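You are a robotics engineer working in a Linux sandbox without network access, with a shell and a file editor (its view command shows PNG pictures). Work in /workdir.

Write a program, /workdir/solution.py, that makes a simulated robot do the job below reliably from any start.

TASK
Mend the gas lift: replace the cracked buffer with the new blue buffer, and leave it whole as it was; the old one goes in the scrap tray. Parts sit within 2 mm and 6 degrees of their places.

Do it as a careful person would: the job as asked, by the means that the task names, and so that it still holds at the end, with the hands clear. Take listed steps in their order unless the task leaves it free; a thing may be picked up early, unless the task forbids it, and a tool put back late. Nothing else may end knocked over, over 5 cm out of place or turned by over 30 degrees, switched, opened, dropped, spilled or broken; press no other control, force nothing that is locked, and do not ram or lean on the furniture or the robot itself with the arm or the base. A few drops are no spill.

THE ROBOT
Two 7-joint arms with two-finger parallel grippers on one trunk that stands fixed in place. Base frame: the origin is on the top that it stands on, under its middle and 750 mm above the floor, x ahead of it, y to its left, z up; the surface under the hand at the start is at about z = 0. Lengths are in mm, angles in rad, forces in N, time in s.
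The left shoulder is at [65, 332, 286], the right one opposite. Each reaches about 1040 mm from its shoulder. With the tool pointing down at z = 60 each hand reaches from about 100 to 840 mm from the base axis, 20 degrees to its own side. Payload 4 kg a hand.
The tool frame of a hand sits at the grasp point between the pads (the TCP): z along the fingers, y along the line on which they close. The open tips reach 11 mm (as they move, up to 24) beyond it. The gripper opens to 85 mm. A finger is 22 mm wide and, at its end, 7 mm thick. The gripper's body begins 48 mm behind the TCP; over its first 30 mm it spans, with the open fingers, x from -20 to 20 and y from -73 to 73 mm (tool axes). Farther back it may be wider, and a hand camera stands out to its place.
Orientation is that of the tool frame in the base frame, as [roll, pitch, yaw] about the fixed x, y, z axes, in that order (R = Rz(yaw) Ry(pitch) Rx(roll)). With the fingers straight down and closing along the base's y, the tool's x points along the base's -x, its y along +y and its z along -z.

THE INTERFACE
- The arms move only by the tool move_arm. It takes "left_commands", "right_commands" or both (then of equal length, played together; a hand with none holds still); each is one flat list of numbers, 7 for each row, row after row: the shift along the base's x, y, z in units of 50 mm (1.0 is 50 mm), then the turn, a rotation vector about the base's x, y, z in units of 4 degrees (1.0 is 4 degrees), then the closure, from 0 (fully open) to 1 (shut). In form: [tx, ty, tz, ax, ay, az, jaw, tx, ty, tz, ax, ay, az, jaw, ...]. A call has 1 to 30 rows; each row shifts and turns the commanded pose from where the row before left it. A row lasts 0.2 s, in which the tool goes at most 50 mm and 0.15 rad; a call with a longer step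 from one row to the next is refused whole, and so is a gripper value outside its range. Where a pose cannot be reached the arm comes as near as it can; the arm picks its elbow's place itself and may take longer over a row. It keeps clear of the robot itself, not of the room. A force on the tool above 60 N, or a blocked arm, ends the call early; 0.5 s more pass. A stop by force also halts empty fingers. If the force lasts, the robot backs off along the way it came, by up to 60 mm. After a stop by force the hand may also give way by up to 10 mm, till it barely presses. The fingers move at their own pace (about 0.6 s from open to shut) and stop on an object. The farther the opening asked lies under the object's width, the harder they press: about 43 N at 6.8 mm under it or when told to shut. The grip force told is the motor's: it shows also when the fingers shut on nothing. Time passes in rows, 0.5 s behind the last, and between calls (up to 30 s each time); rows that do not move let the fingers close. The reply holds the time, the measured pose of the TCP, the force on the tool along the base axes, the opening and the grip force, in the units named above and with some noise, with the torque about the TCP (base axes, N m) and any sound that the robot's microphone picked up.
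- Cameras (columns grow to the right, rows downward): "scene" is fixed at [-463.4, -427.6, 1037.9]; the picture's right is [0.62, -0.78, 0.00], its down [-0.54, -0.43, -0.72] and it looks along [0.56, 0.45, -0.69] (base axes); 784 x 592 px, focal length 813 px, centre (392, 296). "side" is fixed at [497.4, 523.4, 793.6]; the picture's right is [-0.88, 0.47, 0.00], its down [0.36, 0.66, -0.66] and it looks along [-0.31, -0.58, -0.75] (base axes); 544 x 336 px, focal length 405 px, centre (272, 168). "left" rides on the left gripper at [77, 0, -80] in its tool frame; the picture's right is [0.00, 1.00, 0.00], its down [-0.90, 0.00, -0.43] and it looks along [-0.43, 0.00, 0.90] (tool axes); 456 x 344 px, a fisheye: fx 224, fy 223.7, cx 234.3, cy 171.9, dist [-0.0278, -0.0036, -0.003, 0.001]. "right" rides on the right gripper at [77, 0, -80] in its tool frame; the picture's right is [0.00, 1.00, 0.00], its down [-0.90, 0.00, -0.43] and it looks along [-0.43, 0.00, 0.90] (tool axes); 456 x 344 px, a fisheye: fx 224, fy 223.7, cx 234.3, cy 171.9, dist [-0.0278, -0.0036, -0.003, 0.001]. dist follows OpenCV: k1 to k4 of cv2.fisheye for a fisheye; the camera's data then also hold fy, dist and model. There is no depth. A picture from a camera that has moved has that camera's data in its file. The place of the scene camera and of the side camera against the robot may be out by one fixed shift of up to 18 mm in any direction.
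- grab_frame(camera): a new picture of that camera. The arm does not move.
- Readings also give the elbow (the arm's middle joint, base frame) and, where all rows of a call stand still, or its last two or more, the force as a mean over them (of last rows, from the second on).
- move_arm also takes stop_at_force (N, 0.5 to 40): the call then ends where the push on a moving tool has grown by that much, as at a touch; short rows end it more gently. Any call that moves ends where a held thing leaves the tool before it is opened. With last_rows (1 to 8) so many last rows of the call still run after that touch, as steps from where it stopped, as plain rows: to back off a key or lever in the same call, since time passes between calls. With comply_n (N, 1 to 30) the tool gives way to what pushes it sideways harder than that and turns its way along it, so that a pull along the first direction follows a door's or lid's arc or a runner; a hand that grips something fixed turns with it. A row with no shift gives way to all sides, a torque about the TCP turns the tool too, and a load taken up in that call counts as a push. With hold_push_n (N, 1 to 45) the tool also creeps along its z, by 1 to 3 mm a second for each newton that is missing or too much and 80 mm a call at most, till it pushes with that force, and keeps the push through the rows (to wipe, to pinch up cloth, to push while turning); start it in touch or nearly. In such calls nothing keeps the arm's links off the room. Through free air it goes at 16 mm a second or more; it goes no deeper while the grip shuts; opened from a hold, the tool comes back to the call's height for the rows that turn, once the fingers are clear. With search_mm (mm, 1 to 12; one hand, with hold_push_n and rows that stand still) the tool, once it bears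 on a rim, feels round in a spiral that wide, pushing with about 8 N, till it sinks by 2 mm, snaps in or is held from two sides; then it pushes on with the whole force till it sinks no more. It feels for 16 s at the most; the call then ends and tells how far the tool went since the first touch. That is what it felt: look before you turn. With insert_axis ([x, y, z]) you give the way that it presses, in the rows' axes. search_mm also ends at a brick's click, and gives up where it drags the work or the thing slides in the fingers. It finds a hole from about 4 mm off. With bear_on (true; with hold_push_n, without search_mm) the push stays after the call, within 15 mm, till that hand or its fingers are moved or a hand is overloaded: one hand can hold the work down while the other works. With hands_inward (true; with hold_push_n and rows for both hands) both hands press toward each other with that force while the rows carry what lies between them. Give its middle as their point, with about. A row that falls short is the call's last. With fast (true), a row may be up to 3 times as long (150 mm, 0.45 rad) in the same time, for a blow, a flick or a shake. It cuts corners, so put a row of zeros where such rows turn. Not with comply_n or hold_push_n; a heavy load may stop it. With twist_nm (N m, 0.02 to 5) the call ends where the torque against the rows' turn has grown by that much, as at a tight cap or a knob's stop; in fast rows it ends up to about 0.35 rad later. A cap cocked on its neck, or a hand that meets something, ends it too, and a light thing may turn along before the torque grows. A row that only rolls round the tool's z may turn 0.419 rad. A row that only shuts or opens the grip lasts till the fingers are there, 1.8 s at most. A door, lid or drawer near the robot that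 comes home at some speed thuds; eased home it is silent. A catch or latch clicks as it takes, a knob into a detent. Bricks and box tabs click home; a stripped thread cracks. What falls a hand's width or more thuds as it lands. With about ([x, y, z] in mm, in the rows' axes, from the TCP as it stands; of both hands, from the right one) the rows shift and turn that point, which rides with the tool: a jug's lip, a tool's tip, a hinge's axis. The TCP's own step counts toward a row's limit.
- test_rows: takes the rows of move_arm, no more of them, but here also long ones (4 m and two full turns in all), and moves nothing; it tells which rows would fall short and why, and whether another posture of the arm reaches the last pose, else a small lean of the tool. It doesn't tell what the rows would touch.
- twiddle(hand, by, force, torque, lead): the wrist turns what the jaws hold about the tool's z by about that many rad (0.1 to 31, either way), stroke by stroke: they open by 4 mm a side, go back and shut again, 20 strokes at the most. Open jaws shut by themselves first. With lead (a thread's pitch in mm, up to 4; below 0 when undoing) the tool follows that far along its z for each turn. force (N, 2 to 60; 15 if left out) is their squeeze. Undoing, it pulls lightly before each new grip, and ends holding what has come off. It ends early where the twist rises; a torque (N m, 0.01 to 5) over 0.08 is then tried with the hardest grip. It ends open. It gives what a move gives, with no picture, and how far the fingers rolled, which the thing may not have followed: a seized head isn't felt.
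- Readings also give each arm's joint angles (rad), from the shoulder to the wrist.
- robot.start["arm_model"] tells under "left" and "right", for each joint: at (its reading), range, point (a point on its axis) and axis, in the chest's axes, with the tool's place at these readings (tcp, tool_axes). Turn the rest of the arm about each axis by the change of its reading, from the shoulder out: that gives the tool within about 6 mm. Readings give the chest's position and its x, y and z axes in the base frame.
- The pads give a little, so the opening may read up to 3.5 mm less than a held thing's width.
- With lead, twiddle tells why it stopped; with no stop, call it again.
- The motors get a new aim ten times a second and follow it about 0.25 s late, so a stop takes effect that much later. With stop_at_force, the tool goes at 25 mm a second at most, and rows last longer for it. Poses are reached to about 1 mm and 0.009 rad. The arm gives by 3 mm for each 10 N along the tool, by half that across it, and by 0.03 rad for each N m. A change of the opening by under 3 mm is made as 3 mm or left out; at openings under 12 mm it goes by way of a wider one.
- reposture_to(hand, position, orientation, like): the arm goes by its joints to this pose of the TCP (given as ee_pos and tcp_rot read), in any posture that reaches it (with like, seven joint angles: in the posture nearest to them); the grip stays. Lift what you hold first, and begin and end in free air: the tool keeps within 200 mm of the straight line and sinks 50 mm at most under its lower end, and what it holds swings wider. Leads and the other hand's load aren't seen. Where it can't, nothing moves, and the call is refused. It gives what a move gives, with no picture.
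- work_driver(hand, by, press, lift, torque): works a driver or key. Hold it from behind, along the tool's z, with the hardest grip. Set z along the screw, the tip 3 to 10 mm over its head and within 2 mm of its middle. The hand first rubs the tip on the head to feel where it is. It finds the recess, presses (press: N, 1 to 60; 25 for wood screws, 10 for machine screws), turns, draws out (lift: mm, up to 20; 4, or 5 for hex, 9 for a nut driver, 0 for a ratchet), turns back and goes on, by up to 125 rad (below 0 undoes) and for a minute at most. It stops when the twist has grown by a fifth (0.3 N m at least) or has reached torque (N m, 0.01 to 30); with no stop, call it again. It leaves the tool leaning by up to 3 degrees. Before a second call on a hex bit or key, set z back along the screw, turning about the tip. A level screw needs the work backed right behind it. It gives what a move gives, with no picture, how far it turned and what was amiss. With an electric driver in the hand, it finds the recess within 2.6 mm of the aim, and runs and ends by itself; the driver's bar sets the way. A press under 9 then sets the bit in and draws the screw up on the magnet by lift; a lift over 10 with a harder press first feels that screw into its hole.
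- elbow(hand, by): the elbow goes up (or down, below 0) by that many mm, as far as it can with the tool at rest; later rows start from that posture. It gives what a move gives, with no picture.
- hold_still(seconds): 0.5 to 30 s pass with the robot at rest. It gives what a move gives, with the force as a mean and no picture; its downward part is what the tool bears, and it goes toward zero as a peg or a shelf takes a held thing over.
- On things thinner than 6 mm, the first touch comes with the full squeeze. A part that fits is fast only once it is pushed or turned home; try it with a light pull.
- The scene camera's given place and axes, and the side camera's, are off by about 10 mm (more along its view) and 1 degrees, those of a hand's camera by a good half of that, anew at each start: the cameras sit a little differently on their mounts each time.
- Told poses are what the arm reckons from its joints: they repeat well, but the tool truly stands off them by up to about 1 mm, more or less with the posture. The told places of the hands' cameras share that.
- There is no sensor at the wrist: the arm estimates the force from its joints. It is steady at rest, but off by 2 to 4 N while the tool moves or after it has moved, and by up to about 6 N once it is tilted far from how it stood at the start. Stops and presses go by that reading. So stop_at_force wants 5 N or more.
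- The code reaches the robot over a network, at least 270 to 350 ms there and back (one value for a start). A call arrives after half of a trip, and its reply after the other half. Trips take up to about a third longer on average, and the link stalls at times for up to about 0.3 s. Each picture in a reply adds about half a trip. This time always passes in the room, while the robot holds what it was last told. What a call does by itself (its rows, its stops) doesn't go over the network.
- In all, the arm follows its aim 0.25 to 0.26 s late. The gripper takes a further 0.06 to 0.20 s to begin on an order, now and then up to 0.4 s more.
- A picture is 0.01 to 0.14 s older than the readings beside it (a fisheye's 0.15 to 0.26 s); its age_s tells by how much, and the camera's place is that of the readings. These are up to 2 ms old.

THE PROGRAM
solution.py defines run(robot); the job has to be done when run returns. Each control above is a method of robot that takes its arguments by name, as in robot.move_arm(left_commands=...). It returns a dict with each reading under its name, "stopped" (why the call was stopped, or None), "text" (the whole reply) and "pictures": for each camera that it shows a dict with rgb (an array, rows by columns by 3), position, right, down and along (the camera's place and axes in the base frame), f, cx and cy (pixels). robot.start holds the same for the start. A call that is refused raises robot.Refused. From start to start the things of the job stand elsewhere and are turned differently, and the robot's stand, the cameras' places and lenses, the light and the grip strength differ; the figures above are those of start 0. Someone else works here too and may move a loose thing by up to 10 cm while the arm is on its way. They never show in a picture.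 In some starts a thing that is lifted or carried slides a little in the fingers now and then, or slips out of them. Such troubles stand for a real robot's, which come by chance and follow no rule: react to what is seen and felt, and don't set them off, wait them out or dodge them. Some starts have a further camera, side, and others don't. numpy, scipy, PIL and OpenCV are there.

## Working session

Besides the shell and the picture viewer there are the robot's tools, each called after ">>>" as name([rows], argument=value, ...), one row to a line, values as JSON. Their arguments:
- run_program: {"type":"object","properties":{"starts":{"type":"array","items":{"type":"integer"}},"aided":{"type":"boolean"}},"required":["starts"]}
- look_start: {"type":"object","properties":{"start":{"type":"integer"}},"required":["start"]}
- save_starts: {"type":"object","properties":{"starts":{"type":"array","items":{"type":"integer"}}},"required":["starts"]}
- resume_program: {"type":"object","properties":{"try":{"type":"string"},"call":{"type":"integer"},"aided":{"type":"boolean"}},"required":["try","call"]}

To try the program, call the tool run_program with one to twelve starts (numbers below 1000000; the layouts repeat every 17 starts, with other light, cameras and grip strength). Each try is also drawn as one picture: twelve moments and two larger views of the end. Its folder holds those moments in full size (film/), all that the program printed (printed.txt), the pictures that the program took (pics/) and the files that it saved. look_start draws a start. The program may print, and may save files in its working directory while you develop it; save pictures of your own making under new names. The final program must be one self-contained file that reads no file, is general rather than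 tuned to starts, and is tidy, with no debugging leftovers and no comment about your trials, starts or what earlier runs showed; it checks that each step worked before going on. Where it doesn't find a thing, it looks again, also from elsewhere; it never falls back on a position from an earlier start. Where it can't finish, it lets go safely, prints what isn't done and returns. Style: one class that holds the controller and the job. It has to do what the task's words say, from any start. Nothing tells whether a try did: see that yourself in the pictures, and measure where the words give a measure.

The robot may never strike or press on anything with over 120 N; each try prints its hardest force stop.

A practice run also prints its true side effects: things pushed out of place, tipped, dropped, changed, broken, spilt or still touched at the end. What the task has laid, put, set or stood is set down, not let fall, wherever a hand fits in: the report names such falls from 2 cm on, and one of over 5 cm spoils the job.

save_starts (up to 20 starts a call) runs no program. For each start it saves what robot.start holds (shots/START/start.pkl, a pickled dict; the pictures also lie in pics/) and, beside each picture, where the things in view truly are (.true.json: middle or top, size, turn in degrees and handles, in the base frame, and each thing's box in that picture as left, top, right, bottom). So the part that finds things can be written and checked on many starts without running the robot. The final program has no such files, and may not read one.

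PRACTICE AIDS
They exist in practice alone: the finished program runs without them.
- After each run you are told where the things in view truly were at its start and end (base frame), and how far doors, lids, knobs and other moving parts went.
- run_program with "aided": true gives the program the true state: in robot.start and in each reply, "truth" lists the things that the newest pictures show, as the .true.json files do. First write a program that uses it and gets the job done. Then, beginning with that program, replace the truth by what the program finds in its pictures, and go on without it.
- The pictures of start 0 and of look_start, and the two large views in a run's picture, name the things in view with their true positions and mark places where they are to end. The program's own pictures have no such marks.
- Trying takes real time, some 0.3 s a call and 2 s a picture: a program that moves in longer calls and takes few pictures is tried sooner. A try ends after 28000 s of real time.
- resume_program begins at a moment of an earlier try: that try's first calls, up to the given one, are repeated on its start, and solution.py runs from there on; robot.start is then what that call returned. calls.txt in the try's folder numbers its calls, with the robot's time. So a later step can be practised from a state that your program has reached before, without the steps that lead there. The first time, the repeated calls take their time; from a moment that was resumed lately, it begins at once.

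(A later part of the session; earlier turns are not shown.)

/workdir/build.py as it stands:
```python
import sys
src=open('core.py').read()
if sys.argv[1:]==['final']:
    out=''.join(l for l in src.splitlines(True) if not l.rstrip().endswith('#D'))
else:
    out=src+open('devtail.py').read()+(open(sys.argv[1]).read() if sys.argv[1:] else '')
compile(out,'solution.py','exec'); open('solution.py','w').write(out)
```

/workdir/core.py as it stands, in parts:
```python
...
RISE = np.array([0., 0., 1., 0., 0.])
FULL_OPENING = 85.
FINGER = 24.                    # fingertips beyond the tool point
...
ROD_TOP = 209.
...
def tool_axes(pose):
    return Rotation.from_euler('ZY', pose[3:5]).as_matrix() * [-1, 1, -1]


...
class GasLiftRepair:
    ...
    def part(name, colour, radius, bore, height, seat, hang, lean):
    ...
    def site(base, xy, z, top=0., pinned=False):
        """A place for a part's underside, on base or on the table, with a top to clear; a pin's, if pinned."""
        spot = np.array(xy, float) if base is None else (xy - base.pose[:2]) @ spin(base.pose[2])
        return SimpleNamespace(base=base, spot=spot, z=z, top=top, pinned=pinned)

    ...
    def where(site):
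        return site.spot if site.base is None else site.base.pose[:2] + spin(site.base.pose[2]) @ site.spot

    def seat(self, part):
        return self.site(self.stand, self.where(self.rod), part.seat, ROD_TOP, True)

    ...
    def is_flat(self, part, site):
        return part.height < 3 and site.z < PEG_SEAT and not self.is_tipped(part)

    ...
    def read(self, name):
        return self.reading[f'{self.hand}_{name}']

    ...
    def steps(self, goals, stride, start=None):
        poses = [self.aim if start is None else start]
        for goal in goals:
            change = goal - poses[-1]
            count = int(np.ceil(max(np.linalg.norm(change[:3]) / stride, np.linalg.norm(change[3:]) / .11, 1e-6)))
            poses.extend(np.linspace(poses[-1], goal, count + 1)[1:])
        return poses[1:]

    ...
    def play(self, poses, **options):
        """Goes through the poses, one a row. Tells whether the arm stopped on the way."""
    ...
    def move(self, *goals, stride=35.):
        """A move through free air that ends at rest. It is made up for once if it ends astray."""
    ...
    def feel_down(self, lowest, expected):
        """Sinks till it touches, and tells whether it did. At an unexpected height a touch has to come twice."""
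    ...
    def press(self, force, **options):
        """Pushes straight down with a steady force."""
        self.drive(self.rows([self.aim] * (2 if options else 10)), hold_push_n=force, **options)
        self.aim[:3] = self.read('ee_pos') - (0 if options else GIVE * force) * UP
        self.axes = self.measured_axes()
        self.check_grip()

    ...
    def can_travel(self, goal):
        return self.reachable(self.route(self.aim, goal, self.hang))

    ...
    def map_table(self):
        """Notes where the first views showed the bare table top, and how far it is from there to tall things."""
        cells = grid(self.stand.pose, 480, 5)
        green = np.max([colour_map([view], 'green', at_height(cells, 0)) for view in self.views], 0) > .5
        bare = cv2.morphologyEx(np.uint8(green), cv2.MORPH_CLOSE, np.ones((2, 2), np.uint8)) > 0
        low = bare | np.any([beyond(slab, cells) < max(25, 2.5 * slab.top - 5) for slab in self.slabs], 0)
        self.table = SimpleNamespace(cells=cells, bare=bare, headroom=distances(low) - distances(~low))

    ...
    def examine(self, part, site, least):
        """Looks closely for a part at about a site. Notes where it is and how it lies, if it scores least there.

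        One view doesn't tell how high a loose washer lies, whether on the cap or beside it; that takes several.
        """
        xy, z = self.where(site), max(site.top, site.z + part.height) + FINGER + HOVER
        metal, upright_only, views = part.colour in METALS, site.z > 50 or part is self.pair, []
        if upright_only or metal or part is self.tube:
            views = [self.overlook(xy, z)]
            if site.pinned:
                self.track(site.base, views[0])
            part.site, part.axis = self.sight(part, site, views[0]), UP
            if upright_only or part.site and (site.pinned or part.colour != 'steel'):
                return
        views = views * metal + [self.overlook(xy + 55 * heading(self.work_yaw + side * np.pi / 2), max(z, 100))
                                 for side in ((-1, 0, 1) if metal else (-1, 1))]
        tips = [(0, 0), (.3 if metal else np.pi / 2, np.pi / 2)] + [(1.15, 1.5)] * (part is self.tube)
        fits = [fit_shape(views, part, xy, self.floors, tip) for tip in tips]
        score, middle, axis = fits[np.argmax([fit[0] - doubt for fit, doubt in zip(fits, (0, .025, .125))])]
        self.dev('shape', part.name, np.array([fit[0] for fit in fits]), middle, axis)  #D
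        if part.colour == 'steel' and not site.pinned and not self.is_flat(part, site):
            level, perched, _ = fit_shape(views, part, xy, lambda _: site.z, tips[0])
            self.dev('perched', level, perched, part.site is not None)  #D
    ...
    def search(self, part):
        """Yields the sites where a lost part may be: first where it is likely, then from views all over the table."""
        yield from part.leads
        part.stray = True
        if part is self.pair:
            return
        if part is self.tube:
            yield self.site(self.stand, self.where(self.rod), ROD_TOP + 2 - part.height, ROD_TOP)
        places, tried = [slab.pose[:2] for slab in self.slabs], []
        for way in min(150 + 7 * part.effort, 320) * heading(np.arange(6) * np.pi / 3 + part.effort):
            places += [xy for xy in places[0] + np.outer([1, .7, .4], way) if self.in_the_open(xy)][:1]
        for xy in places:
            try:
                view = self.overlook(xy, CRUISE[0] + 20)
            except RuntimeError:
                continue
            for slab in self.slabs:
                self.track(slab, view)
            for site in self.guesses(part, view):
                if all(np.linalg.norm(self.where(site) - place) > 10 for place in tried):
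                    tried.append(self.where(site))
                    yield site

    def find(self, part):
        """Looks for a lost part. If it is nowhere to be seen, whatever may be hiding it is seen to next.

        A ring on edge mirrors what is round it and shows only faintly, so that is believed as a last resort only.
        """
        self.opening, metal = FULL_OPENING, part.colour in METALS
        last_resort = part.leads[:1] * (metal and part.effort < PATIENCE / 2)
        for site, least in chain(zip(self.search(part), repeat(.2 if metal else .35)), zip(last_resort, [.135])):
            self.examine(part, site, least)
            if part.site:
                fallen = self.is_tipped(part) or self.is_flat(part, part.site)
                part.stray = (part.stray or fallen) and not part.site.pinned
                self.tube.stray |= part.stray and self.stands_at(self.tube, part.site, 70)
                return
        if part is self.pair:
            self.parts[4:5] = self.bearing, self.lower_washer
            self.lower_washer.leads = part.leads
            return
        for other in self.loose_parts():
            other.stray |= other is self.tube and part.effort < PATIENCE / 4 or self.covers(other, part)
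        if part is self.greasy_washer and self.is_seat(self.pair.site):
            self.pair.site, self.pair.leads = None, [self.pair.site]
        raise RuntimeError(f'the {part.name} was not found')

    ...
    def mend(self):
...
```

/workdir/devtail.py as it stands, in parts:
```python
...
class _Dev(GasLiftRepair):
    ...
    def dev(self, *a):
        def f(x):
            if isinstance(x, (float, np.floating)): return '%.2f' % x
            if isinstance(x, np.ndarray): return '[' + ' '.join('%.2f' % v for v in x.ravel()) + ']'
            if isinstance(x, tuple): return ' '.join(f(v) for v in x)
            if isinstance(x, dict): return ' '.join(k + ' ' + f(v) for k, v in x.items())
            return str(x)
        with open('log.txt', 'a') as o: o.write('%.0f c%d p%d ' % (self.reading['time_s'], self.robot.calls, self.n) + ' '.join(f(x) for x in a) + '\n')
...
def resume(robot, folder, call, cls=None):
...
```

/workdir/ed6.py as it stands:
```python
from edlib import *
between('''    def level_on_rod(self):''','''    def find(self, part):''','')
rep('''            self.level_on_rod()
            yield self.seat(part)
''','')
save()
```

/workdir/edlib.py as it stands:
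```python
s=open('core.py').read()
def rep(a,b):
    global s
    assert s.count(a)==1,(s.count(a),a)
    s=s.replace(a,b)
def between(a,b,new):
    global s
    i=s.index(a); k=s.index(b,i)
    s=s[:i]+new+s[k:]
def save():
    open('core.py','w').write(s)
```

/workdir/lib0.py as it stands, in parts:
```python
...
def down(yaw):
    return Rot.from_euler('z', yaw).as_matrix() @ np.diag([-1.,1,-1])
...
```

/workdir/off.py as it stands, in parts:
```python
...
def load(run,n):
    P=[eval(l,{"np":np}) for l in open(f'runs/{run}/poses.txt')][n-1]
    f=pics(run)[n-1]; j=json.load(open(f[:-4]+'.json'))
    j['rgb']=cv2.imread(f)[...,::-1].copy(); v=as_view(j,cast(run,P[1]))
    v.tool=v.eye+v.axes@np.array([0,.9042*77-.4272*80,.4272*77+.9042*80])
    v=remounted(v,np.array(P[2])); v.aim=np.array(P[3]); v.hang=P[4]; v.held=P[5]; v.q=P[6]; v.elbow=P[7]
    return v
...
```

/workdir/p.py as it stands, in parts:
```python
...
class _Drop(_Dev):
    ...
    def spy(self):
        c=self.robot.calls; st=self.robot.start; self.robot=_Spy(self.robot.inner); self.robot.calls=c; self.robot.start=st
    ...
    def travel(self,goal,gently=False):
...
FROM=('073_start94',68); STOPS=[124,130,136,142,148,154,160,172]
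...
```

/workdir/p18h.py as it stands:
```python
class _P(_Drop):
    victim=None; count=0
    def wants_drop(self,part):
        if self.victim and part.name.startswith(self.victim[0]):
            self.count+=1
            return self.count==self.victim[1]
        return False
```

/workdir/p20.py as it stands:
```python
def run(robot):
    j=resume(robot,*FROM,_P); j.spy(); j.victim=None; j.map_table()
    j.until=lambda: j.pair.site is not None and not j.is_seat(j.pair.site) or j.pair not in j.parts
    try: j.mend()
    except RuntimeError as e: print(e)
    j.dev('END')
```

```bash
cd /workdir && cat > p22.py <<'E'
class _L(_Drop):
    def state(self,cam='scene'):
        r=self.robot.grab_frame(camera=cam)
        return [(t['name'][:6],np.round(t['centre'],1).tolist(),t['tilt']) for t in r.get('truth',[]) if t['name'] in('thrust washer','ball bearing','outer tube','cracked buffer') and np.hypot(*(np.array(t['centre'][:2])-self.where(self.rod)))<40]
def run(robot):
    now=robot.start
    j=resume(robot,FROM[0],FROM[1],_L); j.spy(); j.reading=now
    j.aim=np.r_[now[j.hand+'_ee_pos'][:2],208,j.work_yaw,0]; j.axes=tool_axes(j.aim); j.opening=43.
    start=j.aim-16*RISE
    for h in STOPS:
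        j.play(j.steps([start+h*RISE],12)+[start+h*RISE]*3)
        j.dev('LIFT',h,j.read('ee_pos'),j.read('force'),j.state())
E
(cat pdrop.py; echo "FROM=('073_start94',68); STOPS=[172]"; cat p22.py) > p.py; python3 build.py p.py; grep -c "" runs/*/log.txt 2>/dev/null | wc -l; python3 - <<'E'
import glob,re
n=0
for f in sorted(glob.glob('/workdir/runs/*/log.txt')):
    L=open(f).read().split('\n')
    for i,l in enumerate(L):
        if 'sight tube seat' in l:
            seg=L[i:i+9]; k=[m for m,x in enumerate(seg) if 'in hand tube' in x or 'MISHAP' in x]
            if not any('grip tube' in x for x in seg): continue
            n+=1
            seg=seg[:k[0]+1] if k else seg
            if any('thud' in x or 'MISHAP' in x for x in seg): print(f[14:26],[x[:60] for x in seg if 'thud' in x or 'MISHAP' in x])
            break
print(n)
E
```

```text
231
033_start0/l ['138 c73 p13 TEXT heard: thud, thud']
033_start1/l ['137 c74 p13 TEXT heard: thud']
033_start10/ ['147 c75 p13 TEXT heard: thud, thud, thud']
033_start12/ ['140 c74 p13 TEXT heard: thud, thud, thud']
033_start15/ ['142 c73 p13 TEXT heard: thud']
033_start2/l ['122 c66 p13 TEXT heard: thud, thud, thud']
033_start3/l ['138 c75 p13 TEXT heard: thud, thud']
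033_start4/l ['146 c75 p13 TEXT heard: thud, thud']
033_start5/l ['148 c74 p13 TEXT heard: thud, thud']
033_start7/l ['135 c73 p13 TEXT heard: thud, thud']
033_start8/l ['143 c74 p13 TEXT heard: thud, thud']
033_start9/l ['144 c74 p13 TEXT heard: thud, thud']
056_start14/ ['150 c79 p15 TEXT heard: thud, thud', '152 c80 p15 MISHAP the tube slipped out of the fingers 42.80']
056_start4/l ['152 c79 p15 TEXT heard: thud, thud, thud', '154 c80 p15 MISHAP the tube slipped out of the fingers 43.60']
056_start9/l ['152 c79 p15 TEXT heard: thud', '154 c80 p15 MISHAP the tube slipped out of the fingers 43.60']
073_start94/ ['149 c78 p15 TEXT heard: thud']
130
```

>>> resume_program(try="073_start94", call=77, aided=true)

```text
start 94: the program ran to its end; ended at 150 s after 2 calls; force stops 0; side effects: gl tube is still touched; picture: runs/076_start94/film.png
truly, at the start (base frame, mm): gas lift stand middle [291.0, -85.0, 105.0], turned -109.0 degrees; blue buffer middle [275.0, -348.0, 18.0], turned 137.0 degrees; outer tube middle [291.0, -85.0, 130.0], turned -109.0 degrees; thrust washer middle [291.0, -85.0, 197.0], turned -109.0 degrees; retaining cap middle [291.0, -85.0, 206.0], turned -109.0 degrees; scrap top [271.0, 88.0, 4.0], turned -90.0 degrees; peg board middle [310.0, -293.0, 13.0], turned -91.0 degrees
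truly, at the end (base frame, mm): gas lift stand middle [291.0, -85.0, 105.0], turned -109.0 degrees; blue buffer middle [275.0, -348.0, 18.0], turned 137.0 degrees; thrust washer middle [291.0, -85.0, 181.0], turned -109.0 degrees; ball bearing middle [290.0, -85.0, 185.0], turned -109.0 degrees; outer tube middle [290.0, -85.0, 302.0], turned -109.0 degrees; thrust washer middle [369.0, -294.0, 19.0], turned -108.0 degrees; retaining cap middle [252.0, -237.0, 16.0], turned -107.0 degrees; cracked buffer middle [290.0, -85.0, 171.0], turned -110.0 degrees; scrap top [271.0, 88.0, 4.0], turned -90.0 degrees; scrap tray middle [271.0, 88.0, 15.0], turned -90.0 degrees; gas lift leaflet middle [582.0, -21.0, 133.0], turned -88.0 degrees; peg board middle [310.0, -293.0, 13.0], turned -91.0 degrees
```

```bash
cd /workdir && cat runs/076_start94/log.txt | cut -c1-260
```

```text
150 c70 p0 LIFT 172 [290.3, -85.3, 363.5] [-1.7, 0.8, -4.1] [('thrust', [291.0, -85.0, 181.0], 0), ('ball b', [290.0, -85.0, 185.0], 0), ('outer ', [290.0, -85.0, 302.0], 0), ('cracke', [290.0, -85.0, 171.0], 0)]
```

```bash
cd /workdir && sed -n '/sight tube seat/,+9p' runs/033_start0/log.txt | head -12 | cut -c1-160; grep -n "lift" runs/033_start0/solution.py | head -20 | cut -c1-170; cat > solution.py <<'E'
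def run(robot):
    jaw=1-43/85
    hand='right' if robot.start['right_width']<60 else 'left'
    print(robot.start['time_s'])
    r=robot.move_arm(**{hand+'_commands':[0,0,.24,0,0,0,jaw]*13+[0,0,0,0,0,0,jaw]*3})
    print(r['time_s'],[l for l in r['text'].splitlines() if l.startswith('heard')])
E
```

```text
113 c66 p13 sight tube seat [0.35 0.00] 0.64 1.00
128 c70 p13 grip tube 48.40 25.20 [0.2, -1.6, 0.6] [-0.53 0.46 -0.30]
131 c71 p13 lifted [-0.2, -0.6, -5.3] [0.07 0.36 0.00]
138 c73 p13 TEXT heard: thud, thud
138 c74 p13 DROP tube [348.49 220.44 340.00 -0.30 0.00]
144 c77 p14 track stand [-0.06 -2.40 -0.00] 0.72
144 c77 p14 track peg board [0.83 -1.94 -0.00] 0.65
144 c77 p14 track tray [198.00 224.00 0.00] 0.82
144 c78 p14 plan upper washer 0.00 [308.67 54.65 208.30 -0.30 0.00] [313.88 -143.12 38.30 -0.30 0.00]
149 c81 p15 track stand [0.14 2.66 -0.00] 0.93
1:"""Mend a gas lift: strip it, swap its cracked buffer for the blue one and build it up again.
525:    def lift_at(part, site):
540:            strain = self.strain(pose, self.lift_at(part, site), self.opening_for(part), obstacles)
560:                above = start + self.lift_at(part, part.site) * RISE
562:            if self.reachable([*way, *self.route(way[-1], end + self.lift_at(part, target) * RISE, part.hang), end]):
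870:        self.travel(pose + self.lift_at(part, part.site) * RISE)
893:        self.dev('lifted', self.read('force'), self.read('ee_pos') - self.aim[:3])  #D
894:        self.move(start + self.lift_at(part, site) * RISE, stride=12)
910:        self.travel(pose + self.lift_at(part, site) * RISE)
928:        self.move(self.aim + self.lift_at(part, site) * RISE, stride=12)
1068:            print('The gas lift is mended.')
1133:    way=j.steps(j.route(j.aim,end+j.lift_at(part,target)*RISE,j.hang),35)
```

>>> resume_program(try="073_start94", call=77, aided=true)

```text
start 94: the program ran to its end; ended at 149 s after 1 calls; force stops 0; side effects: gl tube is still touched; picture: runs/077_start94/film.png
truly, at the start (base frame, mm): gas lift stand middle [291.0, -85.0, 105.0], turned -109.0 degrees; blue buffer middle [275.0, -348.0, 18.0], turned 137.0 degrees; outer tube middle [291.0, -85.0, 130.0], turned -109.0 degrees; thrust washer middle [291.0, -85.0, 197.0], turned -109.0 degrees; retaining cap middle [291.0, -85.0, 206.0], turned -109.0 degrees; scrap top [271.0, 88.0, 4.0], turned -90.0 degrees; peg board middle [310.0, -293.0, 13.0], turned -91.0 degrees
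truly, at the end (base frame, mm): gas lift stand middle [291.0, -85.0, 105.0], turned -109.0 degrees; blue buffer middle [275.0, -348.0, 18.0], turned 137.0 degrees; thrust washer middle [155.0, 3.0, 1.0], turned 164.0 degrees; ball bearing middle [260.0, -63.0, 17.0], turned -158.0 degrees; outer tube middle [290.0, -84.0, 301.0], turned -109.0 degrees; thrust washer middle [369.0, -294.0, 19.0], turned -108.0 degrees; retaining cap middle [252.0, -237.0, 16.0], turned -107.0 degrees; cracked buffer middle [290.0, -85.0, 171.0], turned -112.0 degrees; scrap top [270.0, 89.0, 4.0], turned -91.0 degrees; scrap tray middle [270.0, 89.0, 15.0], turned -91.0 degrees; gas lift leaflet middle [582.0, -21.0, 133.0], turned -88.0 degrees; peg board middle [310.0, -293.0, 13.0], turned -91.0 degrees
145.2
149.3 ['heard: thud, thud']
```

```bash
cd /workdir && cat > solution.py <<'E'
def run(robot):
    jaw=1-43/85
    hand='right' if robot.start['right_width']<60 else 'left'
    def go(rows,n):
        r=robot.move_arm(**{hand+'_commands':[0,0,rows/50,0,0,0,jaw]*n+[0,0,0,0,0,0,jaw]*3})
        s=robot.grab_frame(camera='scene')
        print(r['time_s'],r[hand+'_ee_pos'],r[hand+'_force'],[l for l in r['text'].splitlines() if l.startswith('heard')],[(t['name'][:6],t['centre'],t['tilt']) for t in s['truth'] if t['name'] in('thrust washer','ball bearing','outer tube','cracked buffer') and t['centre'][2]>30])
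    go(12,9)
    for _ in range(4): go(6,2)
E
```

```text
(no output)
```

>>> resume_program(try="073_start94", call=77, aided=true)

```text
start 94: the program ran to its end; ended at 159 s after 10 calls; force stops 0; side effects: gl tube is still touched; picture: runs/078_start94/film.png
truly, at the start (base frame, mm): gas lift stand middle [291.0, -85.0, 105.0], turned -109.0 degrees; blue buffer middle [275.0, -348.0, 18.0], turned 137.0 degrees; outer tube middle [291.0, -85.0, 130.0], turned -109.0 degrees; thrust washer middle [291.0, -85.0, 197.0], turned -109.0 degrees; retaining cap middle [291.0, -85.0, 206.0], turned -109.0 degrees; scrap top [271.0, 88.0, 4.0], turned -90.0 degrees; peg board middle [310.0, -293.0, 13.0], turned -91.0 degrees
truly, at the end (base frame, mm): gas lift stand middle [291.0, -85.0, 105.0], turned -109.0 degrees; blue buffer middle [275.0, -348.0, 18.0], turned 137.0 degrees; outer tube middle [291.0, -85.0, 302.0], turned -109.0 degrees; thrust washer middle [369.0, -294.0, 19.0], turned -108.0 degrees; retaining cap middle [252.0, -237.0, 16.0], turned -107.0 degrees; cracked buffer middle [291.0, -85.0, 171.0], turned -109.0 degrees; scrap top [271.0, 88.0, 4.0], turned -90.0 degrees; scrap tray middle [271.0, 88.0, 15.0], turned -90.0 degrees; gas lift leaflet middle [582.0, -21.0, 133.0], turned -88.0 degrees; peg board middle [310.0, -293.0, 13.0], turned -91.0 degrees
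148.5 [290.0, -85.4, 315.7] [-0.7, 2.0, -3.0] [] [('outer ', [290.0, -85.0, 254.0], 0), ('cracke', [291.0, -85.0, 171.0], 0)]
150.9 [289.8, -85.5, 328.1] [-0.9, 0.6, -3.4] [] [('outer ', [290.0, -85.0, 266.0], 0), ('cracke', [291.0, -85.0, 171.0], 0)]
153.3 [290.3, -85.3, 339.4] [-1.4, 1.4, -3.9] [] [('outer ', [291.0, -85.0, 278.0], 0), ('cracke', [291.0, -85.0, 171.0], 0)]
155.8 [290.5, -85.3, 351.8] [-0.8, 0.5, -4.7] [] [('outer ', [291.0, -85.0, 290.0], 0), ('cracke', [291.0, -85.0, 171.0], 0)]
158.2 [290.5, -85.0, 363.2] [-1.3, 0.6, -3.5] [] [('outer ', [291.0, -85.0, 301.0], 0), ('cracke', [291.0, -85.0, 171.0], 0)]
```

```bash
cd /workdir && cat > bare.py <<'E'
def run(robot):
    jaw=1-43/85
    hand='right' if robot.start['right_width']<60 else 'left'
    r=robot.move_arm(**{hand+'_commands':[v for dz in ROWS for v in (0,0,dz/50,0,0,0,jaw)]})
    s=robot.grab_frame(camera='scene')
    print(r['time_s'],[l for l in r['text'].splitlines() if l.startswith('heard')],[(t['name'][:6],t['centre'],t['tilt']) for t in s['truth'] if t['name'] in('thrust washer','ball bearing') and t['centre'][2]>30])
E
(echo "ROWS=[0]*1+[12]*13+[0]*3"; cat bare.py) > solution.py
```

```text
(no output)
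```

>>> resume_program(try="073_start94", call=77, aided=true)

```text
start 94: the program ran to its end; ended at 150 s after 2 calls; force stops 0; side effects: gl tube is still touched; picture: runs/079_start94/film.png
truly, at the start (base frame, mm): gas lift stand middle [291.0, -85.0, 105.0], turned -109.0 degrees; blue buffer middle [275.0, -348.0, 18.0], turned 137.0 degrees; outer tube middle [291.0, -85.0, 130.0], turned -109.0 degrees; thrust washer middle [291.0, -85.0, 197.0], turned -109.0 degrees; retaining cap middle [291.0, -85.0, 206.0], turned -109.0 degrees; scrap top [271.0, 88.0, 4.0], turned -90.0 degrees; peg board middle [310.0, -293.0, 13.0], turned -91.0 degrees
truly, at the end (base frame, mm): gas lift stand middle [291.0, -85.0, 105.0], turned -109.0 degrees; blue buffer middle [275.0, -348.0, 18.0], turned 137.0 degrees; thrust washer middle [291.0, -85.0, 181.0], turned -109.0 degrees; ball bearing middle [290.0, -85.0, 185.0], turned -109.0 degrees; outer tube middle [290.0, -85.0, 302.0], turned -109.0 degrees; thrust washer middle [369.0, -294.0, 19.0], turned -108.0 degrees; retaining cap middle [252.0, -237.0, 16.0], turned -107.0 degrees; cracked buffer middle [290.0, -85.0, 171.0], turned -110.0 degrees; scrap top [271.0, 88.0, 4.0], turned -90.0 degrees; scrap tray middle [271.0, 88.0, 15.0], turned -90.0 degrees; gas lift leaflet middle [582.0, -21.0, 133.0], turned -88.0 degrees; peg board middle [310.0, -293.0, 13.0], turned -91.0 degrees
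149.5 [] [('thrust', [291.0, -85.0, 181.0], 0), ('ball b', [290.0, -85.0, 185.0], 0)]
```

```bash
cd /workdir && (echo "ROWS=[0]*5+[12]*13+[0]*3"; cat bare.py) > solution.py
```

```text
(no output)
```

>>> resume_program(try="073_start94", call=77, aided=true)

```text
start 94: the program ran to its end; ended at 151 s after 2 calls; force stops 0; side effects: gl tube is still touched; picture: runs/080_start94/film.png
truly, at the start (base frame, mm): gas lift stand middle [291.0, -85.0, 105.0], turned -109.0 degrees; blue buffer middle [275.0, -348.0, 18.0], turned 137.0 degrees; outer tube middle [291.0, -85.0, 130.0], turned -109.0 degrees; thrust washer middle [291.0, -85.0, 197.0], turned -109.0 degrees; retaining cap middle [291.0, -85.0, 206.0], turned -109.0 degrees; scrap top [271.0, 88.0, 4.0], turned -90.0 degrees; peg board middle [310.0, -293.0, 13.0], turned -91.0 degrees
truly, at the end (base frame, mm): gas lift stand middle [291.0, -85.0, 105.0], turned -109.0 degrees; blue buffer middle [275.0, -348.0, 18.0], turned 137.0 degrees; thrust washer middle [291.0, -85.0, 181.0], turned -108.0 degrees; ball bearing middle [291.0, -85.0, 185.0], turned -110.0 degrees; outer tube middle [290.0, -85.0, 302.0], turned -109.0 degrees; thrust washer middle [369.0, -294.0, 19.0], turned -108.0 degrees; retaining cap middle [252.0, -237.0, 16.0], turned -107.0 degrees; cracked buffer middle [291.0, -85.0, 171.0], turned -103.0 degrees; scrap top [271.0, 88.0, 4.0], turned -90.0 degrees; scrap tray middle [271.0, 88.0, 15.0], turned -90.0 degrees; gas lift leaflet middle [582.0, -21.0, 133.0], turned -88.0 degrees; peg board middle [310.0, -293.0, 13.0], turned -91.0 degrees
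150.3 [] [('thrust', [291.0, -85.0, 181.0], 0), ('ball b', [291.0, -85.0, 185.0], 0)]
```

```bash
cd /workdir && (echo "ROWS=[0]*12+[12]*13+[0]*3"; cat bare.py) > solution.py
```

```text
(no output)
```

>>> resume_program(try="073_start94", call=77, aided=true)

```text
start 94: the program ran to its end; ended at 152 s after 2 calls; force stops 0; side effects: gl tube is still touched; picture: runs/081_start94/film.png
truly, at the start (base frame, mm): gas lift stand middle [291.0, -85.0, 105.0], turned -109.0 degrees; blue buffer middle [275.0, -348.0, 18.0], turned 137.0 degrees; outer tube middle [291.0, -85.0, 130.0], turned -109.0 degrees; thrust washer middle [291.0, -85.0, 197.0], turned -109.0 degrees; retaining cap middle [291.0, -85.0, 206.0], turned -109.0 degrees; scrap top [271.0, 88.0, 4.0], turned -90.0 degrees; peg board middle [310.0, -293.0, 13.0], turned -91.0 degrees
truly, at the end (base frame, mm): gas lift stand middle [291.0, -85.0, 105.0], turned -109.0 degrees; blue buffer middle [275.0, -348.0, 18.0], turned 137.0 degrees; thrust washer middle [290.0, -85.0, 181.0], turned -109.0 degrees; ball bearing middle [290.0, -85.0, 185.0], turned -109.0 degrees; outer tube middle [290.0, -85.0, 302.0], turned -109.0 degrees; thrust washer middle [369.0, -294.0, 19.0], turned -108.0 degrees; retaining cap middle [252.0, -237.0, 16.0], turned -107.0 degrees; cracked buffer middle [290.0, -84.0, 171.0], turned -109.0 degrees; scrap top [271.0, 88.0, 4.0], turned -90.0 degrees; scrap tray middle [271.0, 88.0, 15.0], turned -90.0 degrees; gas lift leaflet middle [582.0, -21.0, 133.0], turned -88.0 degrees; peg board middle [310.0, -293.0, 13.0], turned -91.0 degrees
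151.7 [] [('thrust', [290.0, -85.0, 181.0], 0), ('ball b', [290.0, -85.0, 185.0], 0)]
```

```bash
cd /workdir && (echo "ROWS=[12]*4+[0]*5+[12]*9+[0]*3"; cat bare.py) > solution.py
```

```text
(no output)
```

>>> resume_program(try="073_start94", call=77, aided=true)

```text
start 94: the program ran to its end; ended at 151 s after 2 calls; force stops 0; side effects: gl tube is still touched; picture: runs/082_start94/film.png
truly, at the start (base frame, mm): gas lift stand middle [291.0, -85.0, 105.0], turned -109.0 degrees; blue buffer middle [275.0, -348.0, 18.0], turned 137.0 degrees; outer tube middle [291.0, -85.0, 130.0], turned -109.0 degrees; thrust washer middle [291.0, -85.0, 197.0], turned -109.0 degrees; retaining cap middle [291.0, -85.0, 206.0], turned -109.0 degrees; scrap top [271.0, 88.0, 4.0], turned -90.0 degrees; peg board middle [310.0, -293.0, 13.0], turned -91.0 degrees
truly, at the end (base frame, mm): gas lift stand middle [291.0, -85.0, 105.0], turned -109.0 degrees; blue buffer middle [275.0, -348.0, 18.0], turned 137.0 degrees; thrust washer middle [290.0, -85.0, 181.0], turned -113.0 degrees; ball bearing middle [290.0, -85.0, 185.0], turned -101.0 degrees; outer tube middle [290.0, -85.0, 301.0], turned -109.0 degrees; thrust washer middle [369.0, -294.0, 19.0], turned -108.0 degrees; retaining cap middle [252.0, -237.0, 16.0], turned -107.0 degrees; cracked buffer middle [290.0, -85.0, 171.0], turned -113.0 degrees; scrap top [271.0, 88.0, 4.0], turned -90.0 degrees; scrap tray middle [271.0, 88.0, 15.0], turned -90.0 degrees; gas lift leaflet middle [582.0, -21.0, 133.0], turned -88.0 degrees; peg board middle [310.0, -293.0, 13.0], turned -91.0 degrees
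150.3 [] [('thrust', [290.0, -85.0, 181.0], 0), ('ball b', [290.0, -85.0, 185.0], 0)]
```

```bash
cd /workdir && (echo "ROWS=[12]*6+[0]*1+[12]*7+[0]*3"; cat bare.py) > solution.py
```

```text
(no output)
```

>>> resume_program(try="073_start94", call=77, aided=true)

```text
start 94: the program ran to its end; ended at 150 s after 2 calls; force stops 0; side effects: gl tube is still touched; picture: runs/083_start94/film.png
truly, at the start (base frame, mm): gas lift stand middle [291.0, -85.0, 105.0], turned -109.0 degrees; blue buffer middle [275.0, -348.0, 18.0], turned 137.0 degrees; outer tube middle [291.0, -85.0, 130.0], turned -109.0 degrees; thrust washer middle [291.0, -85.0, 197.0], turned -109.0 degrees; retaining cap middle [291.0, -85.0, 206.0], turned -109.0 degrees; scrap top [271.0, 88.0, 4.0], turned -90.0 degrees; peg board middle [310.0, -293.0, 13.0], turned -91.0 degrees
truly, at the end (base frame, mm): gas lift stand middle [291.0, -85.0, 105.0], turned -109.0 degrees; blue buffer middle [275.0, -348.0, 18.0], turned 137.0 degrees; thrust washer middle [290.0, -86.0, 181.0], turned -110.0 degrees; ball bearing middle [291.0, -85.0, 185.0], turned -108.0 degrees; outer tube middle [291.0, -85.0, 302.0], turned -109.0 degrees; thrust washer middle [369.0, -294.0, 19.0], turned -108.0 degrees; retaining cap middle [252.0, -237.0, 16.0], turned -107.0 degrees; cracked buffer middle [291.0, -86.0, 171.0], turned -110.0 degrees; scrap top [271.0, 88.0, 4.0], turned -90.0 degrees; scrap tray middle [271.0, 88.0, 15.0], turned -90.0 degrees; gas lift leaflet middle [582.0, -21.0, 133.0], turned -88.0 degrees; peg board middle [310.0, -293.0, 13.0], turned -91.0 degrees
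149.5 [] [('thrust', [290.0, -86.0, 181.0], 0), ('ball b', [291.0, -85.0, 185.0], 0)]
```

```bash
cd /workdir && cat > mont3.py <<'E'
import sys,glob,cv2,numpy as np,os,json
ims=[]
for d in sys.argv[1:]:
  for f in sorted(glob.glob(d+'/pics/*.png')):
    j=json.load(open(f[:-4]+'.json'))
    if j.get('model')!='fisheye': continue
    if j['position'][2]>200: continue
    im=cv2.imread(f); c=im[40:200,150:320].astype(int)
    dark=(c.max(-1)<60).mean(); white=((c.min(-1)>150)&(np.ptp(c,axis=-1)<25)).mean()
    if dark>.1 and white>.015:
        im=cv2.resize(im[30:230,134:334],None,fx=1.6,fy=1.6,interpolation=cv2.INTER_CUBIC)
        cv2.putText(im,d[-11:]+' '+os.path.basename(f)[:3],(3,16),0,.5,(0,255,255),1); ims.append(im)
ims=ims[:10]
while len(ims)%5: ims.append(ims[0]*0)
cv2.imwrite('m.png',np.vstack([np.hstack(ims[i:i+5]) for i in range(0,len(ims),5)])); print(len(ims))
E
python3 mont3.py runs/068_start85 runs/068_start90 runs/067_start77; ls *.md *.txt notes* 2>/dev/null
```

```text
5
```

View /workdir/m.png

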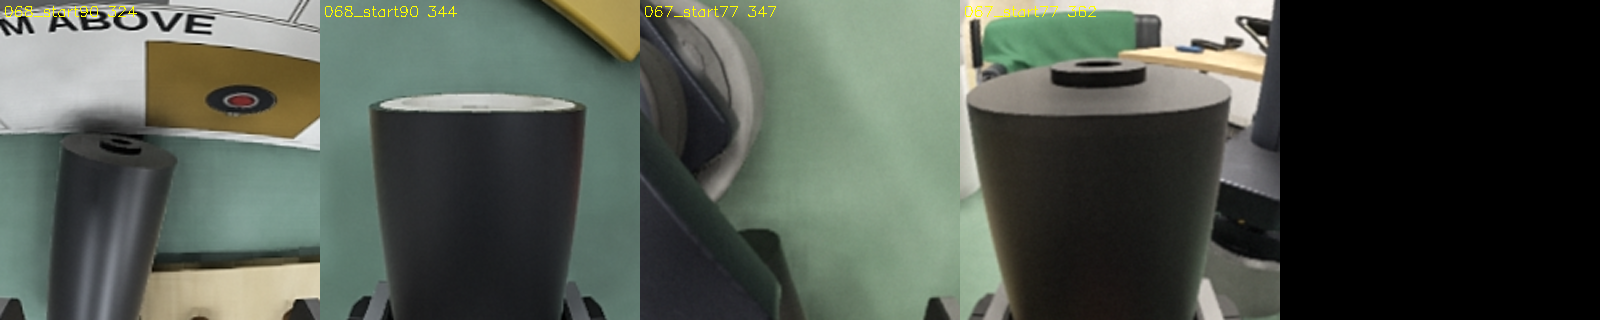

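```bash
cd /workdir; cat > p23.py <<'E'
class _L(_Drop):
    def state(self):
        r=self.robot.grab_frame(camera='scene')
        return [(t['name'][:6],np.round(t['centre']).tolist(),t['tilt']) for t in r.get('truth',[]) if t['name'] in('thrust washer','ball bearing','outer tube') and np.hypot(*(np.array(t['centre'][:2])-self.where(self.rod)))<20]
def run(robot):
    now=robot.start
    j=resume(robot,FROM[0],FROM[1],_L); j.spy(); j.reading=now
    j.aim=np.r_[now[j.hand+'_ee_pos'][:2],208,j.work_yaw,0]; j.axes=tool_axes(j.aim); j.opening=43.
    start=j.aim-16*RISE
    for h,d,stride in PLAN:
        off=np.r_[d,0,0,0]
        j.play(j.steps([start+h*RISE],12)+[start+h*RISE]*2+[start+h*RISE+off]*3+j.steps([start+145*RISE+off],stride,start+h*RISE+off)+[start+145*RISE+off]*2)
        s=j.state()
        ok=any(n=='thrust' and abs(c[2]-181)<1.5 and t<3 for n,c,t in s) and any(n=='ball b' and abs(c[2]-185)<1.5 for n,c,t in s)
        print(h,d,stride,'ok' if ok else s, [x for x in s if x[0]=='outer '][0][1:])
        if not ok: return
        j.play([start+145*RISE]*2)
        while j.aim[2]>start[2]+72:
            if j.play(j.steps([start+70*RISE],5),stop_at_force=8):
                print('caught',j.aim[2]-start[2]); j.press(8,search_mm=3,insert_axis=[0,0,-1])
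E
(cat pdrop.py; echo "FROM=('073_start94',68); PLAN=[(h,(r*a,r*b),12) for h in (90,) for r in (1.,2.) for a,b in ((1,0),(0,1),(-1,0),(0,-1))]+[(h,(r*a,r*b),12) for h in (100,) for r in (1.,2.) for a,b in ((1,0),(0,1),(-1,0),(0,-1))]"; cat p23.py) > p.py; python3 build.py p.py
```

```text
(no output)
```

>>> resume_program(try="073_start94", call=77, aided=true)

```text
start 94: the program ran to its end; ended at 296 s after 64 calls; force stops 0; side effects: gl tube is still touched; picture: runs/084_start94/film.png
truly, at the start (base frame, mm): gas lift stand middle [291.0, -85.0, 105.0], turned -109.0 degrees; blue buffer middle [275.0, -348.0, 18.0], turned 137.0 degrees; outer tube middle [291.0, -85.0, 130.0], turned -109.0 degrees; thrust washer middle [291.0, -85.0, 197.0], turned -109.0 degrees; retaining cap middle [291.0, -85.0, 206.0], turned -109.0 degrees; scrap top [271.0, 88.0, 4.0], turned -90.0 degrees; peg board middle [310.0, -293.0, 13.0], turned -91.0 degrees
truly, at the end (base frame, mm): gas lift stand middle [291.0, -85.0, 105.0], turned -109.0 degrees; blue buffer middle [275.0, -348.0, 18.0], turned 137.0 degrees; thrust washer middle [380.0, -82.0, 1.0], turned -96.0 degrees; outer tube middle [290.0, -86.0, 198.0], turned -108.0 degrees; thrust washer middle [369.0, -294.0, 19.0], turned -108.0 degrees; retaining cap middle [252.0, -237.0, 16.0], turned -107.0 degrees; scrap top [271.0, 88.0, 4.0], turned -90.0 degrees; scrap tray middle [271.0, 88.0, 15.0], turned -90.0 degrees; peg board middle [310.0, -293.0, 13.0], turned -91.0 degrees; gas lift leaflet middle [582.0, -21.0, 133.0], turned -88.0 degrees
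90 (1.0, 0.0) 12 ok ([291.0, -85.0, 275.0], 0)
90 (0.0, 1.0) 12 ok ([290.0, -84.0, 275.0], 0)
90 (-1.0, 0.0) 12 ok ([290.0, -84.0, 275.0], 0)
90 (0.0, -1.0) 12 ok ([291.0, -86.0, 275.0], 0)
90 (2.0, 0.0) 12 ok ([292.0, -85.0, 275.0], 0)
90 (0.0, 2.0) 12 ok ([290.0, -83.0, 275.0], 0)
90 (-2.0, 0.0) 12 ok ([289.0, -85.0, 275.0], 1)
90 (0.0, -2.0) 12 ok ([291.0, -87.0, 275.0], 0)
100 (1.0, 0.0) 12 ok ([292.0, -85.0, 274.0], 0)
100 (0.0, 1.0) 12 ok ([290.0, -84.0, 274.0], 0)
100 (-1.0, 0.0) 12 ok ([290.0, -85.0, 274.0], 0)
100 (0.0, -1.0) 12 ok ([290.0, -86.0, 274.0], 0)
100 (2.0, 0.0) 12 ok ([292.0, -85.0, 274.0], 0)
100 (0.0, 2.0) 12 ok ([290.0, -83.0, 273.0], 0)
100 (-2.0, 0.0) 12 ok ([289.0, -85.0, 273.0], 0)
100 (0.0, -2.0) 12 ok ([290.0, -87.0, 273.0], 0)
```

```bash
cd /workdir
cat > ed7.py <<'E'
from edlib import *
rep('''        if part is self.pair:
            return
        if part is self.tube:
            yield''','''        if part is self.pair:
            self.level_on_rod()
            yield self.seat(part)
            return
        if part is self.tube:
            yield''')
rep('''    def find(self, part):
''','''    def level_on_rod(self):
        """Sinks lightly astride the rod's tip, from two sides, so that a ring that sits cocked there slides down."""
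        self.opening, tip = 13., ROD_TOP + FINGER
        for yaws in ([0], [-np.pi / 2, np.pi / 2]):
            pose = min((np.r_[self.where(self.rod), tip + 16, self.work_yaw + yaw, 0] for yaw in yaws), key=self.strain)
            if self.can_travel(pose):
                self.travel(pose)
                self.feel_down(tip - 2, [tip, tip + 3])
                self.dev('levelled', self.aim, self.read('force'))  #D
                self.move(pose, stride=12)
        self.opening = FULL_OPENING

    def find(self, part):
''')
rep('''            if upright_only or part.site and (site.pinned or part.colour != 'steel'):
                return
''','''            doubtful = part.colour == 'steel' and not site.pinned and (part.stray or self.is_flat(part, site))
            if upright_only or part.site and not doubtful:
                return
''')
rep('''        One view doesn't tell how high a loose washer lies, whether on the cap or beside it; that takes several.
''','''        One view hardly tells a washer on the cap from one beside it, so a stray one is looked at from several sides.
''')
save()
E
python3 ed7.py; grep -n "STEP" runs/073_start94/log.txt | sed -n 5,10p; (cat pdrop.py p18h.py; echo "FROM=('067_start72',119)"; cat p20.py) > p.py; python3 build.py p.py
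```

```text
63:197 c103 p20 STEP upper washer
67:220 c119 p24 STEP bearing on the lower washer
73:228 c124 p26 STEP bearing on the lower washer
77:236 c130 p27 STEP bearing on the lower washer
84:244 c138 p29 STEP bearing
94:257 c150 p32 STEP lower washer
```

>>> resume_program(try="067_start72", call=119, aided=true)

```text
start 72: the program ran to its end; ended at 244 s after 24 calls; force stops 0; side effects: none; picture: runs/085_start72/film.png
truly, at the start (base frame, mm): gas lift stand middle [389.0, -167.0, 105.0], turned -33.0 degrees; blue buffer middle [472.0, -416.0, 18.0], turned -71.0 degrees; outer tube middle [389.0, -167.0, 130.0], turned -33.0 degrees; thrust washer middle [389.0, -167.0, 197.0], turned -33.0 degrees; retaining cap middle [389.0, -167.0, 206.0], turned -33.0 degrees; scrap top [203.0, -123.0, 4.0], turned -38.0 degrees; gas lift leaflet middle [525.0, 16.0, 133.0], turned -43.0 degrees
truly, at the end (base frame, mm): gas lift stand middle [389.0, -167.0, 105.0], turned -33.0 degrees; blue buffer middle [473.0, -416.0, 18.0], turned -71.0 degrees; thrust washer middle [389.0, -167.0, 181.0], turned -33.0 degrees; ball bearing middle [398.0, -165.0, 193.0], turned -95.0 degrees; thrust washer middle [398.0, -346.0, 24.0], turned -34.0 degrees; outer tube middle [289.0, -449.0, 66.0], turned -33.0 degrees; thrust washer middle [528.0, -308.0, 19.0], turned -33.0 degrees; retaining cap middle [398.0, -345.0, 16.0], turned -33.0 degrees; cracked buffer middle [389.0, -167.0, 171.0], turned -38.0 degrees; scrap top [203.0, -123.0, 4.0], turned -38.0 degrees; gas lift leaflet middle [525.0, 16.0, 133.0], turned -43.0 degrees; scrap tray middle [203.0, -123.0, 15.0], turned -38.0 degrees; peg board middle [485.0, -350.0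, 13.0], turned -45.0 degrees
```

```bash
cd /workdir && cat runs/085_start72/log.txt | cut -c1-200 | head -30
```

```text
207 c119 p0 STEP bearing on the lower washer
211 c123 p1 track stand [0.24 -0.16 0.00] 0.89
211 c123 p1 sight bearing on the lower washer seat [-0.75 -1.55] 0.20 0.58
211 c123 p1 not seen
211 c123 p1 EXAM bearing on the lower washer [389.62 -166.88] -> None TRUE [([390.0, -167.0, 206.0], 36), ([398.0, -346.0, 24.0], 0), ([528.0, -308.0, 19.0], 0)]
216 c127 p1 touch [5.30 2.30]
219 c128 p1 levelled [389.62 -166.88 231.00 1.50 0.00] [-0.2, 0.3, 1.7]
230 c133 p1 levelled [389.62 -166.88 231.00 3.07 0.00] [-0.9, 0.2, 0.6]
238 c138 p2 track stand [-0.13 0.20 -0.00] 0.92
238 c138 p2 sight bearing on the lower washer seat [-1.55 -0.40] 0.15 0.14
238 c138 p2 not seen
238 c138 p2 EXAM bearing on the lower washer [389.50 -166.67] -> None TRUE [([389.0, -167.0, 181.0], 0), ([398.0, -346.0, 24.0], 0), ([528.0, -308.0, 19.0], 0)]
241 c142 p3 track stand [0.03 -0.01 -0.00] 0.92
241 c142 p3 sight bearing on the lower washer seat [-0.55 0.20] 0.16 0.16
241 c142 p3 not seen
241 c142 p3 EXAM bearing on the lower washer [389.53 -166.68] -> None TRUE [([389.0, -167.0, 181.0], 0), ([398.0, -346.0, 24.0], 0), ([528.0, -308.0, 19.0], 0)]
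244 c143 p3 END
```

```bash
cd /workdir && cat > p24.py <<'E'
def run(robot):
    j=resume(robot,*FROM,_P); j.spy(); j.victim=None; j.map_table()
    j.run=None
    try: j.mend(); print('done')
    except RuntimeError as e: print(e)
    j.dev('END')
E
(cat pdrop.py p18h.py; echo "FROM=('073_start94',130)"; cat p24.py) > p.py; python3 build.py p.py
```

```text
(no output)
```

>>> resume_program(try="073_start94", call=130, aided=true)

```text
start 94: the program ran to its end; ended at 754 s after 263 calls; force stops 0; side effects: none; picture: runs/086_start94/film.png
truly, at the start (base frame, mm): gas lift stand middle [291.0, -85.0, 105.0], turned -109.0 degrees; blue buffer middle [275.0, -348.0, 18.0], turned 137.0 degrees; outer tube middle [291.0, -85.0, 130.0], turned -109.0 degrees; thrust washer middle [291.0, -85.0, 197.0], turned -109.0 degrees; retaining cap middle [291.0, -85.0, 206.0], turned -109.0 degrees; scrap top [271.0, 88.0, 4.0], turned -90.0 degrees; peg board middle [310.0, -293.0, 13.0], turned -91.0 degrees
truly, at the end (base frame, mm): gas lift stand middle [291.0, -85.0, 105.0], turned -109.0 degrees; blue buffer middle [290.0, -85.0, 171.0], turned 137.0 degrees; outer tube middle [290.0, -85.0, 130.0], turned -105.0 degrees; thrust washer middle [291.0, -85.0, 197.0], turned -108.0 degrees; retaining cap middle [291.0, -85.0, 206.0], turned -107.0 degrees; cracked buffer middle [266.0, 83.0, 13.0], turned -126.0 degrees; scrap top [271.0, 88.0, 4.0], turned -90.0 degrees; scrap tray middle [271.0, 88.0, 15.0], turned -90.0 degrees; peg board middle [310.0, -293.0, 13.0], turned -91.0 degrees; gas lift leaflet middle [582.0, -21.0, 133.0], turned -88.0 degrees
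done
```

```bash
cd /workdir && grep "EXAM\|levelled\|MISHAP\|STEP" runs/086_start94/log.txt | cut -c1-170 | head -40
```

```text
236 c130 p0 STEP bearing on the lower washer
241 c134 p1 EXAM bearing on the lower washer [289.96 -85.27] -> None TRUE [([290.0, -87.0, 206.0], 55), ([251.0, -237.0, 24.0], 0), ([369.0, -294.0, 19.0], 0)]
247 c138 p1 levelled [289.96 -85.27 231.00 -0.00 0.00] [-0.1, 0.3, 0.2]
261 c144 p1 levelled [289.96 -85.27 231.00 1.57 0.00] [0.8, 0.7, -0.8]
269 c149 p2 EXAM bearing on the lower washer [290.09 -85.04] -> None TRUE [([346.0, -133.0, 15.0], 180), ([251.0, -237.0, 24.0], 0), ([369.0, -294.0, 19.0], 0)]
272 c153 p3 EXAM bearing on the lower washer [290.09 -85.04] -> None TRUE [([346.0, -133.0, 15.0], 180), ([251.0, -237.0, 24.0], 0), ([369.0, -294.0, 19.0], 0)]
272 c153 p3 STEP bearing
303 c177 p9 EXAM bearing [303.58 -206.02] -> [302.28 -202.47 12.00] [0.00 0.00 1.00] TRUE [([303.0, -202.0, 12.0], 180)]
303 c177 p9 STEP lower washer
308 c181 p10 EXAM lower washer [290.09 -85.28] -> None TRUE [([346.0, -133.0, 15.0], 180), ([251.0, -237.0, 24.0], 0), ([369.0, -294.0, 19.0], 0)]
340 c205 p16 EXAM lower washer [348.08 -128.51] -> [344.58 -132.36 15.00] [0.00 0.00 1.00] TRUE [([346.0, -133.0, 15.0], 180), ([251.0, -237.0, 24.0], 0), ([369.0, -294.0
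340 c205 p16 STEP bearing
384 c222 p18 STEP lower washer
430 c242 p21 STEP bearing
435 c246 p22 EXAM bearing [334.27 -261.31] -> [333.52 -263.01 12.00] [0.00 0.00 1.00] TRUE [([335.0, -263.0, 12.0], 180)]
435 c246 p22 STEP cracked buffer
472 c263 p25 STEP new buffer
512 c280 p28 STEP lower washer
549 c297 p31 STEP bearing
584 c314 p34 STEP upper washer
618 c331 p37 STEP tube
662 c349 p40 STEP top washer
699 c366 p43 STEP cap
736 c384 p46 STEP cap
752 c392 p47 STEP None
```

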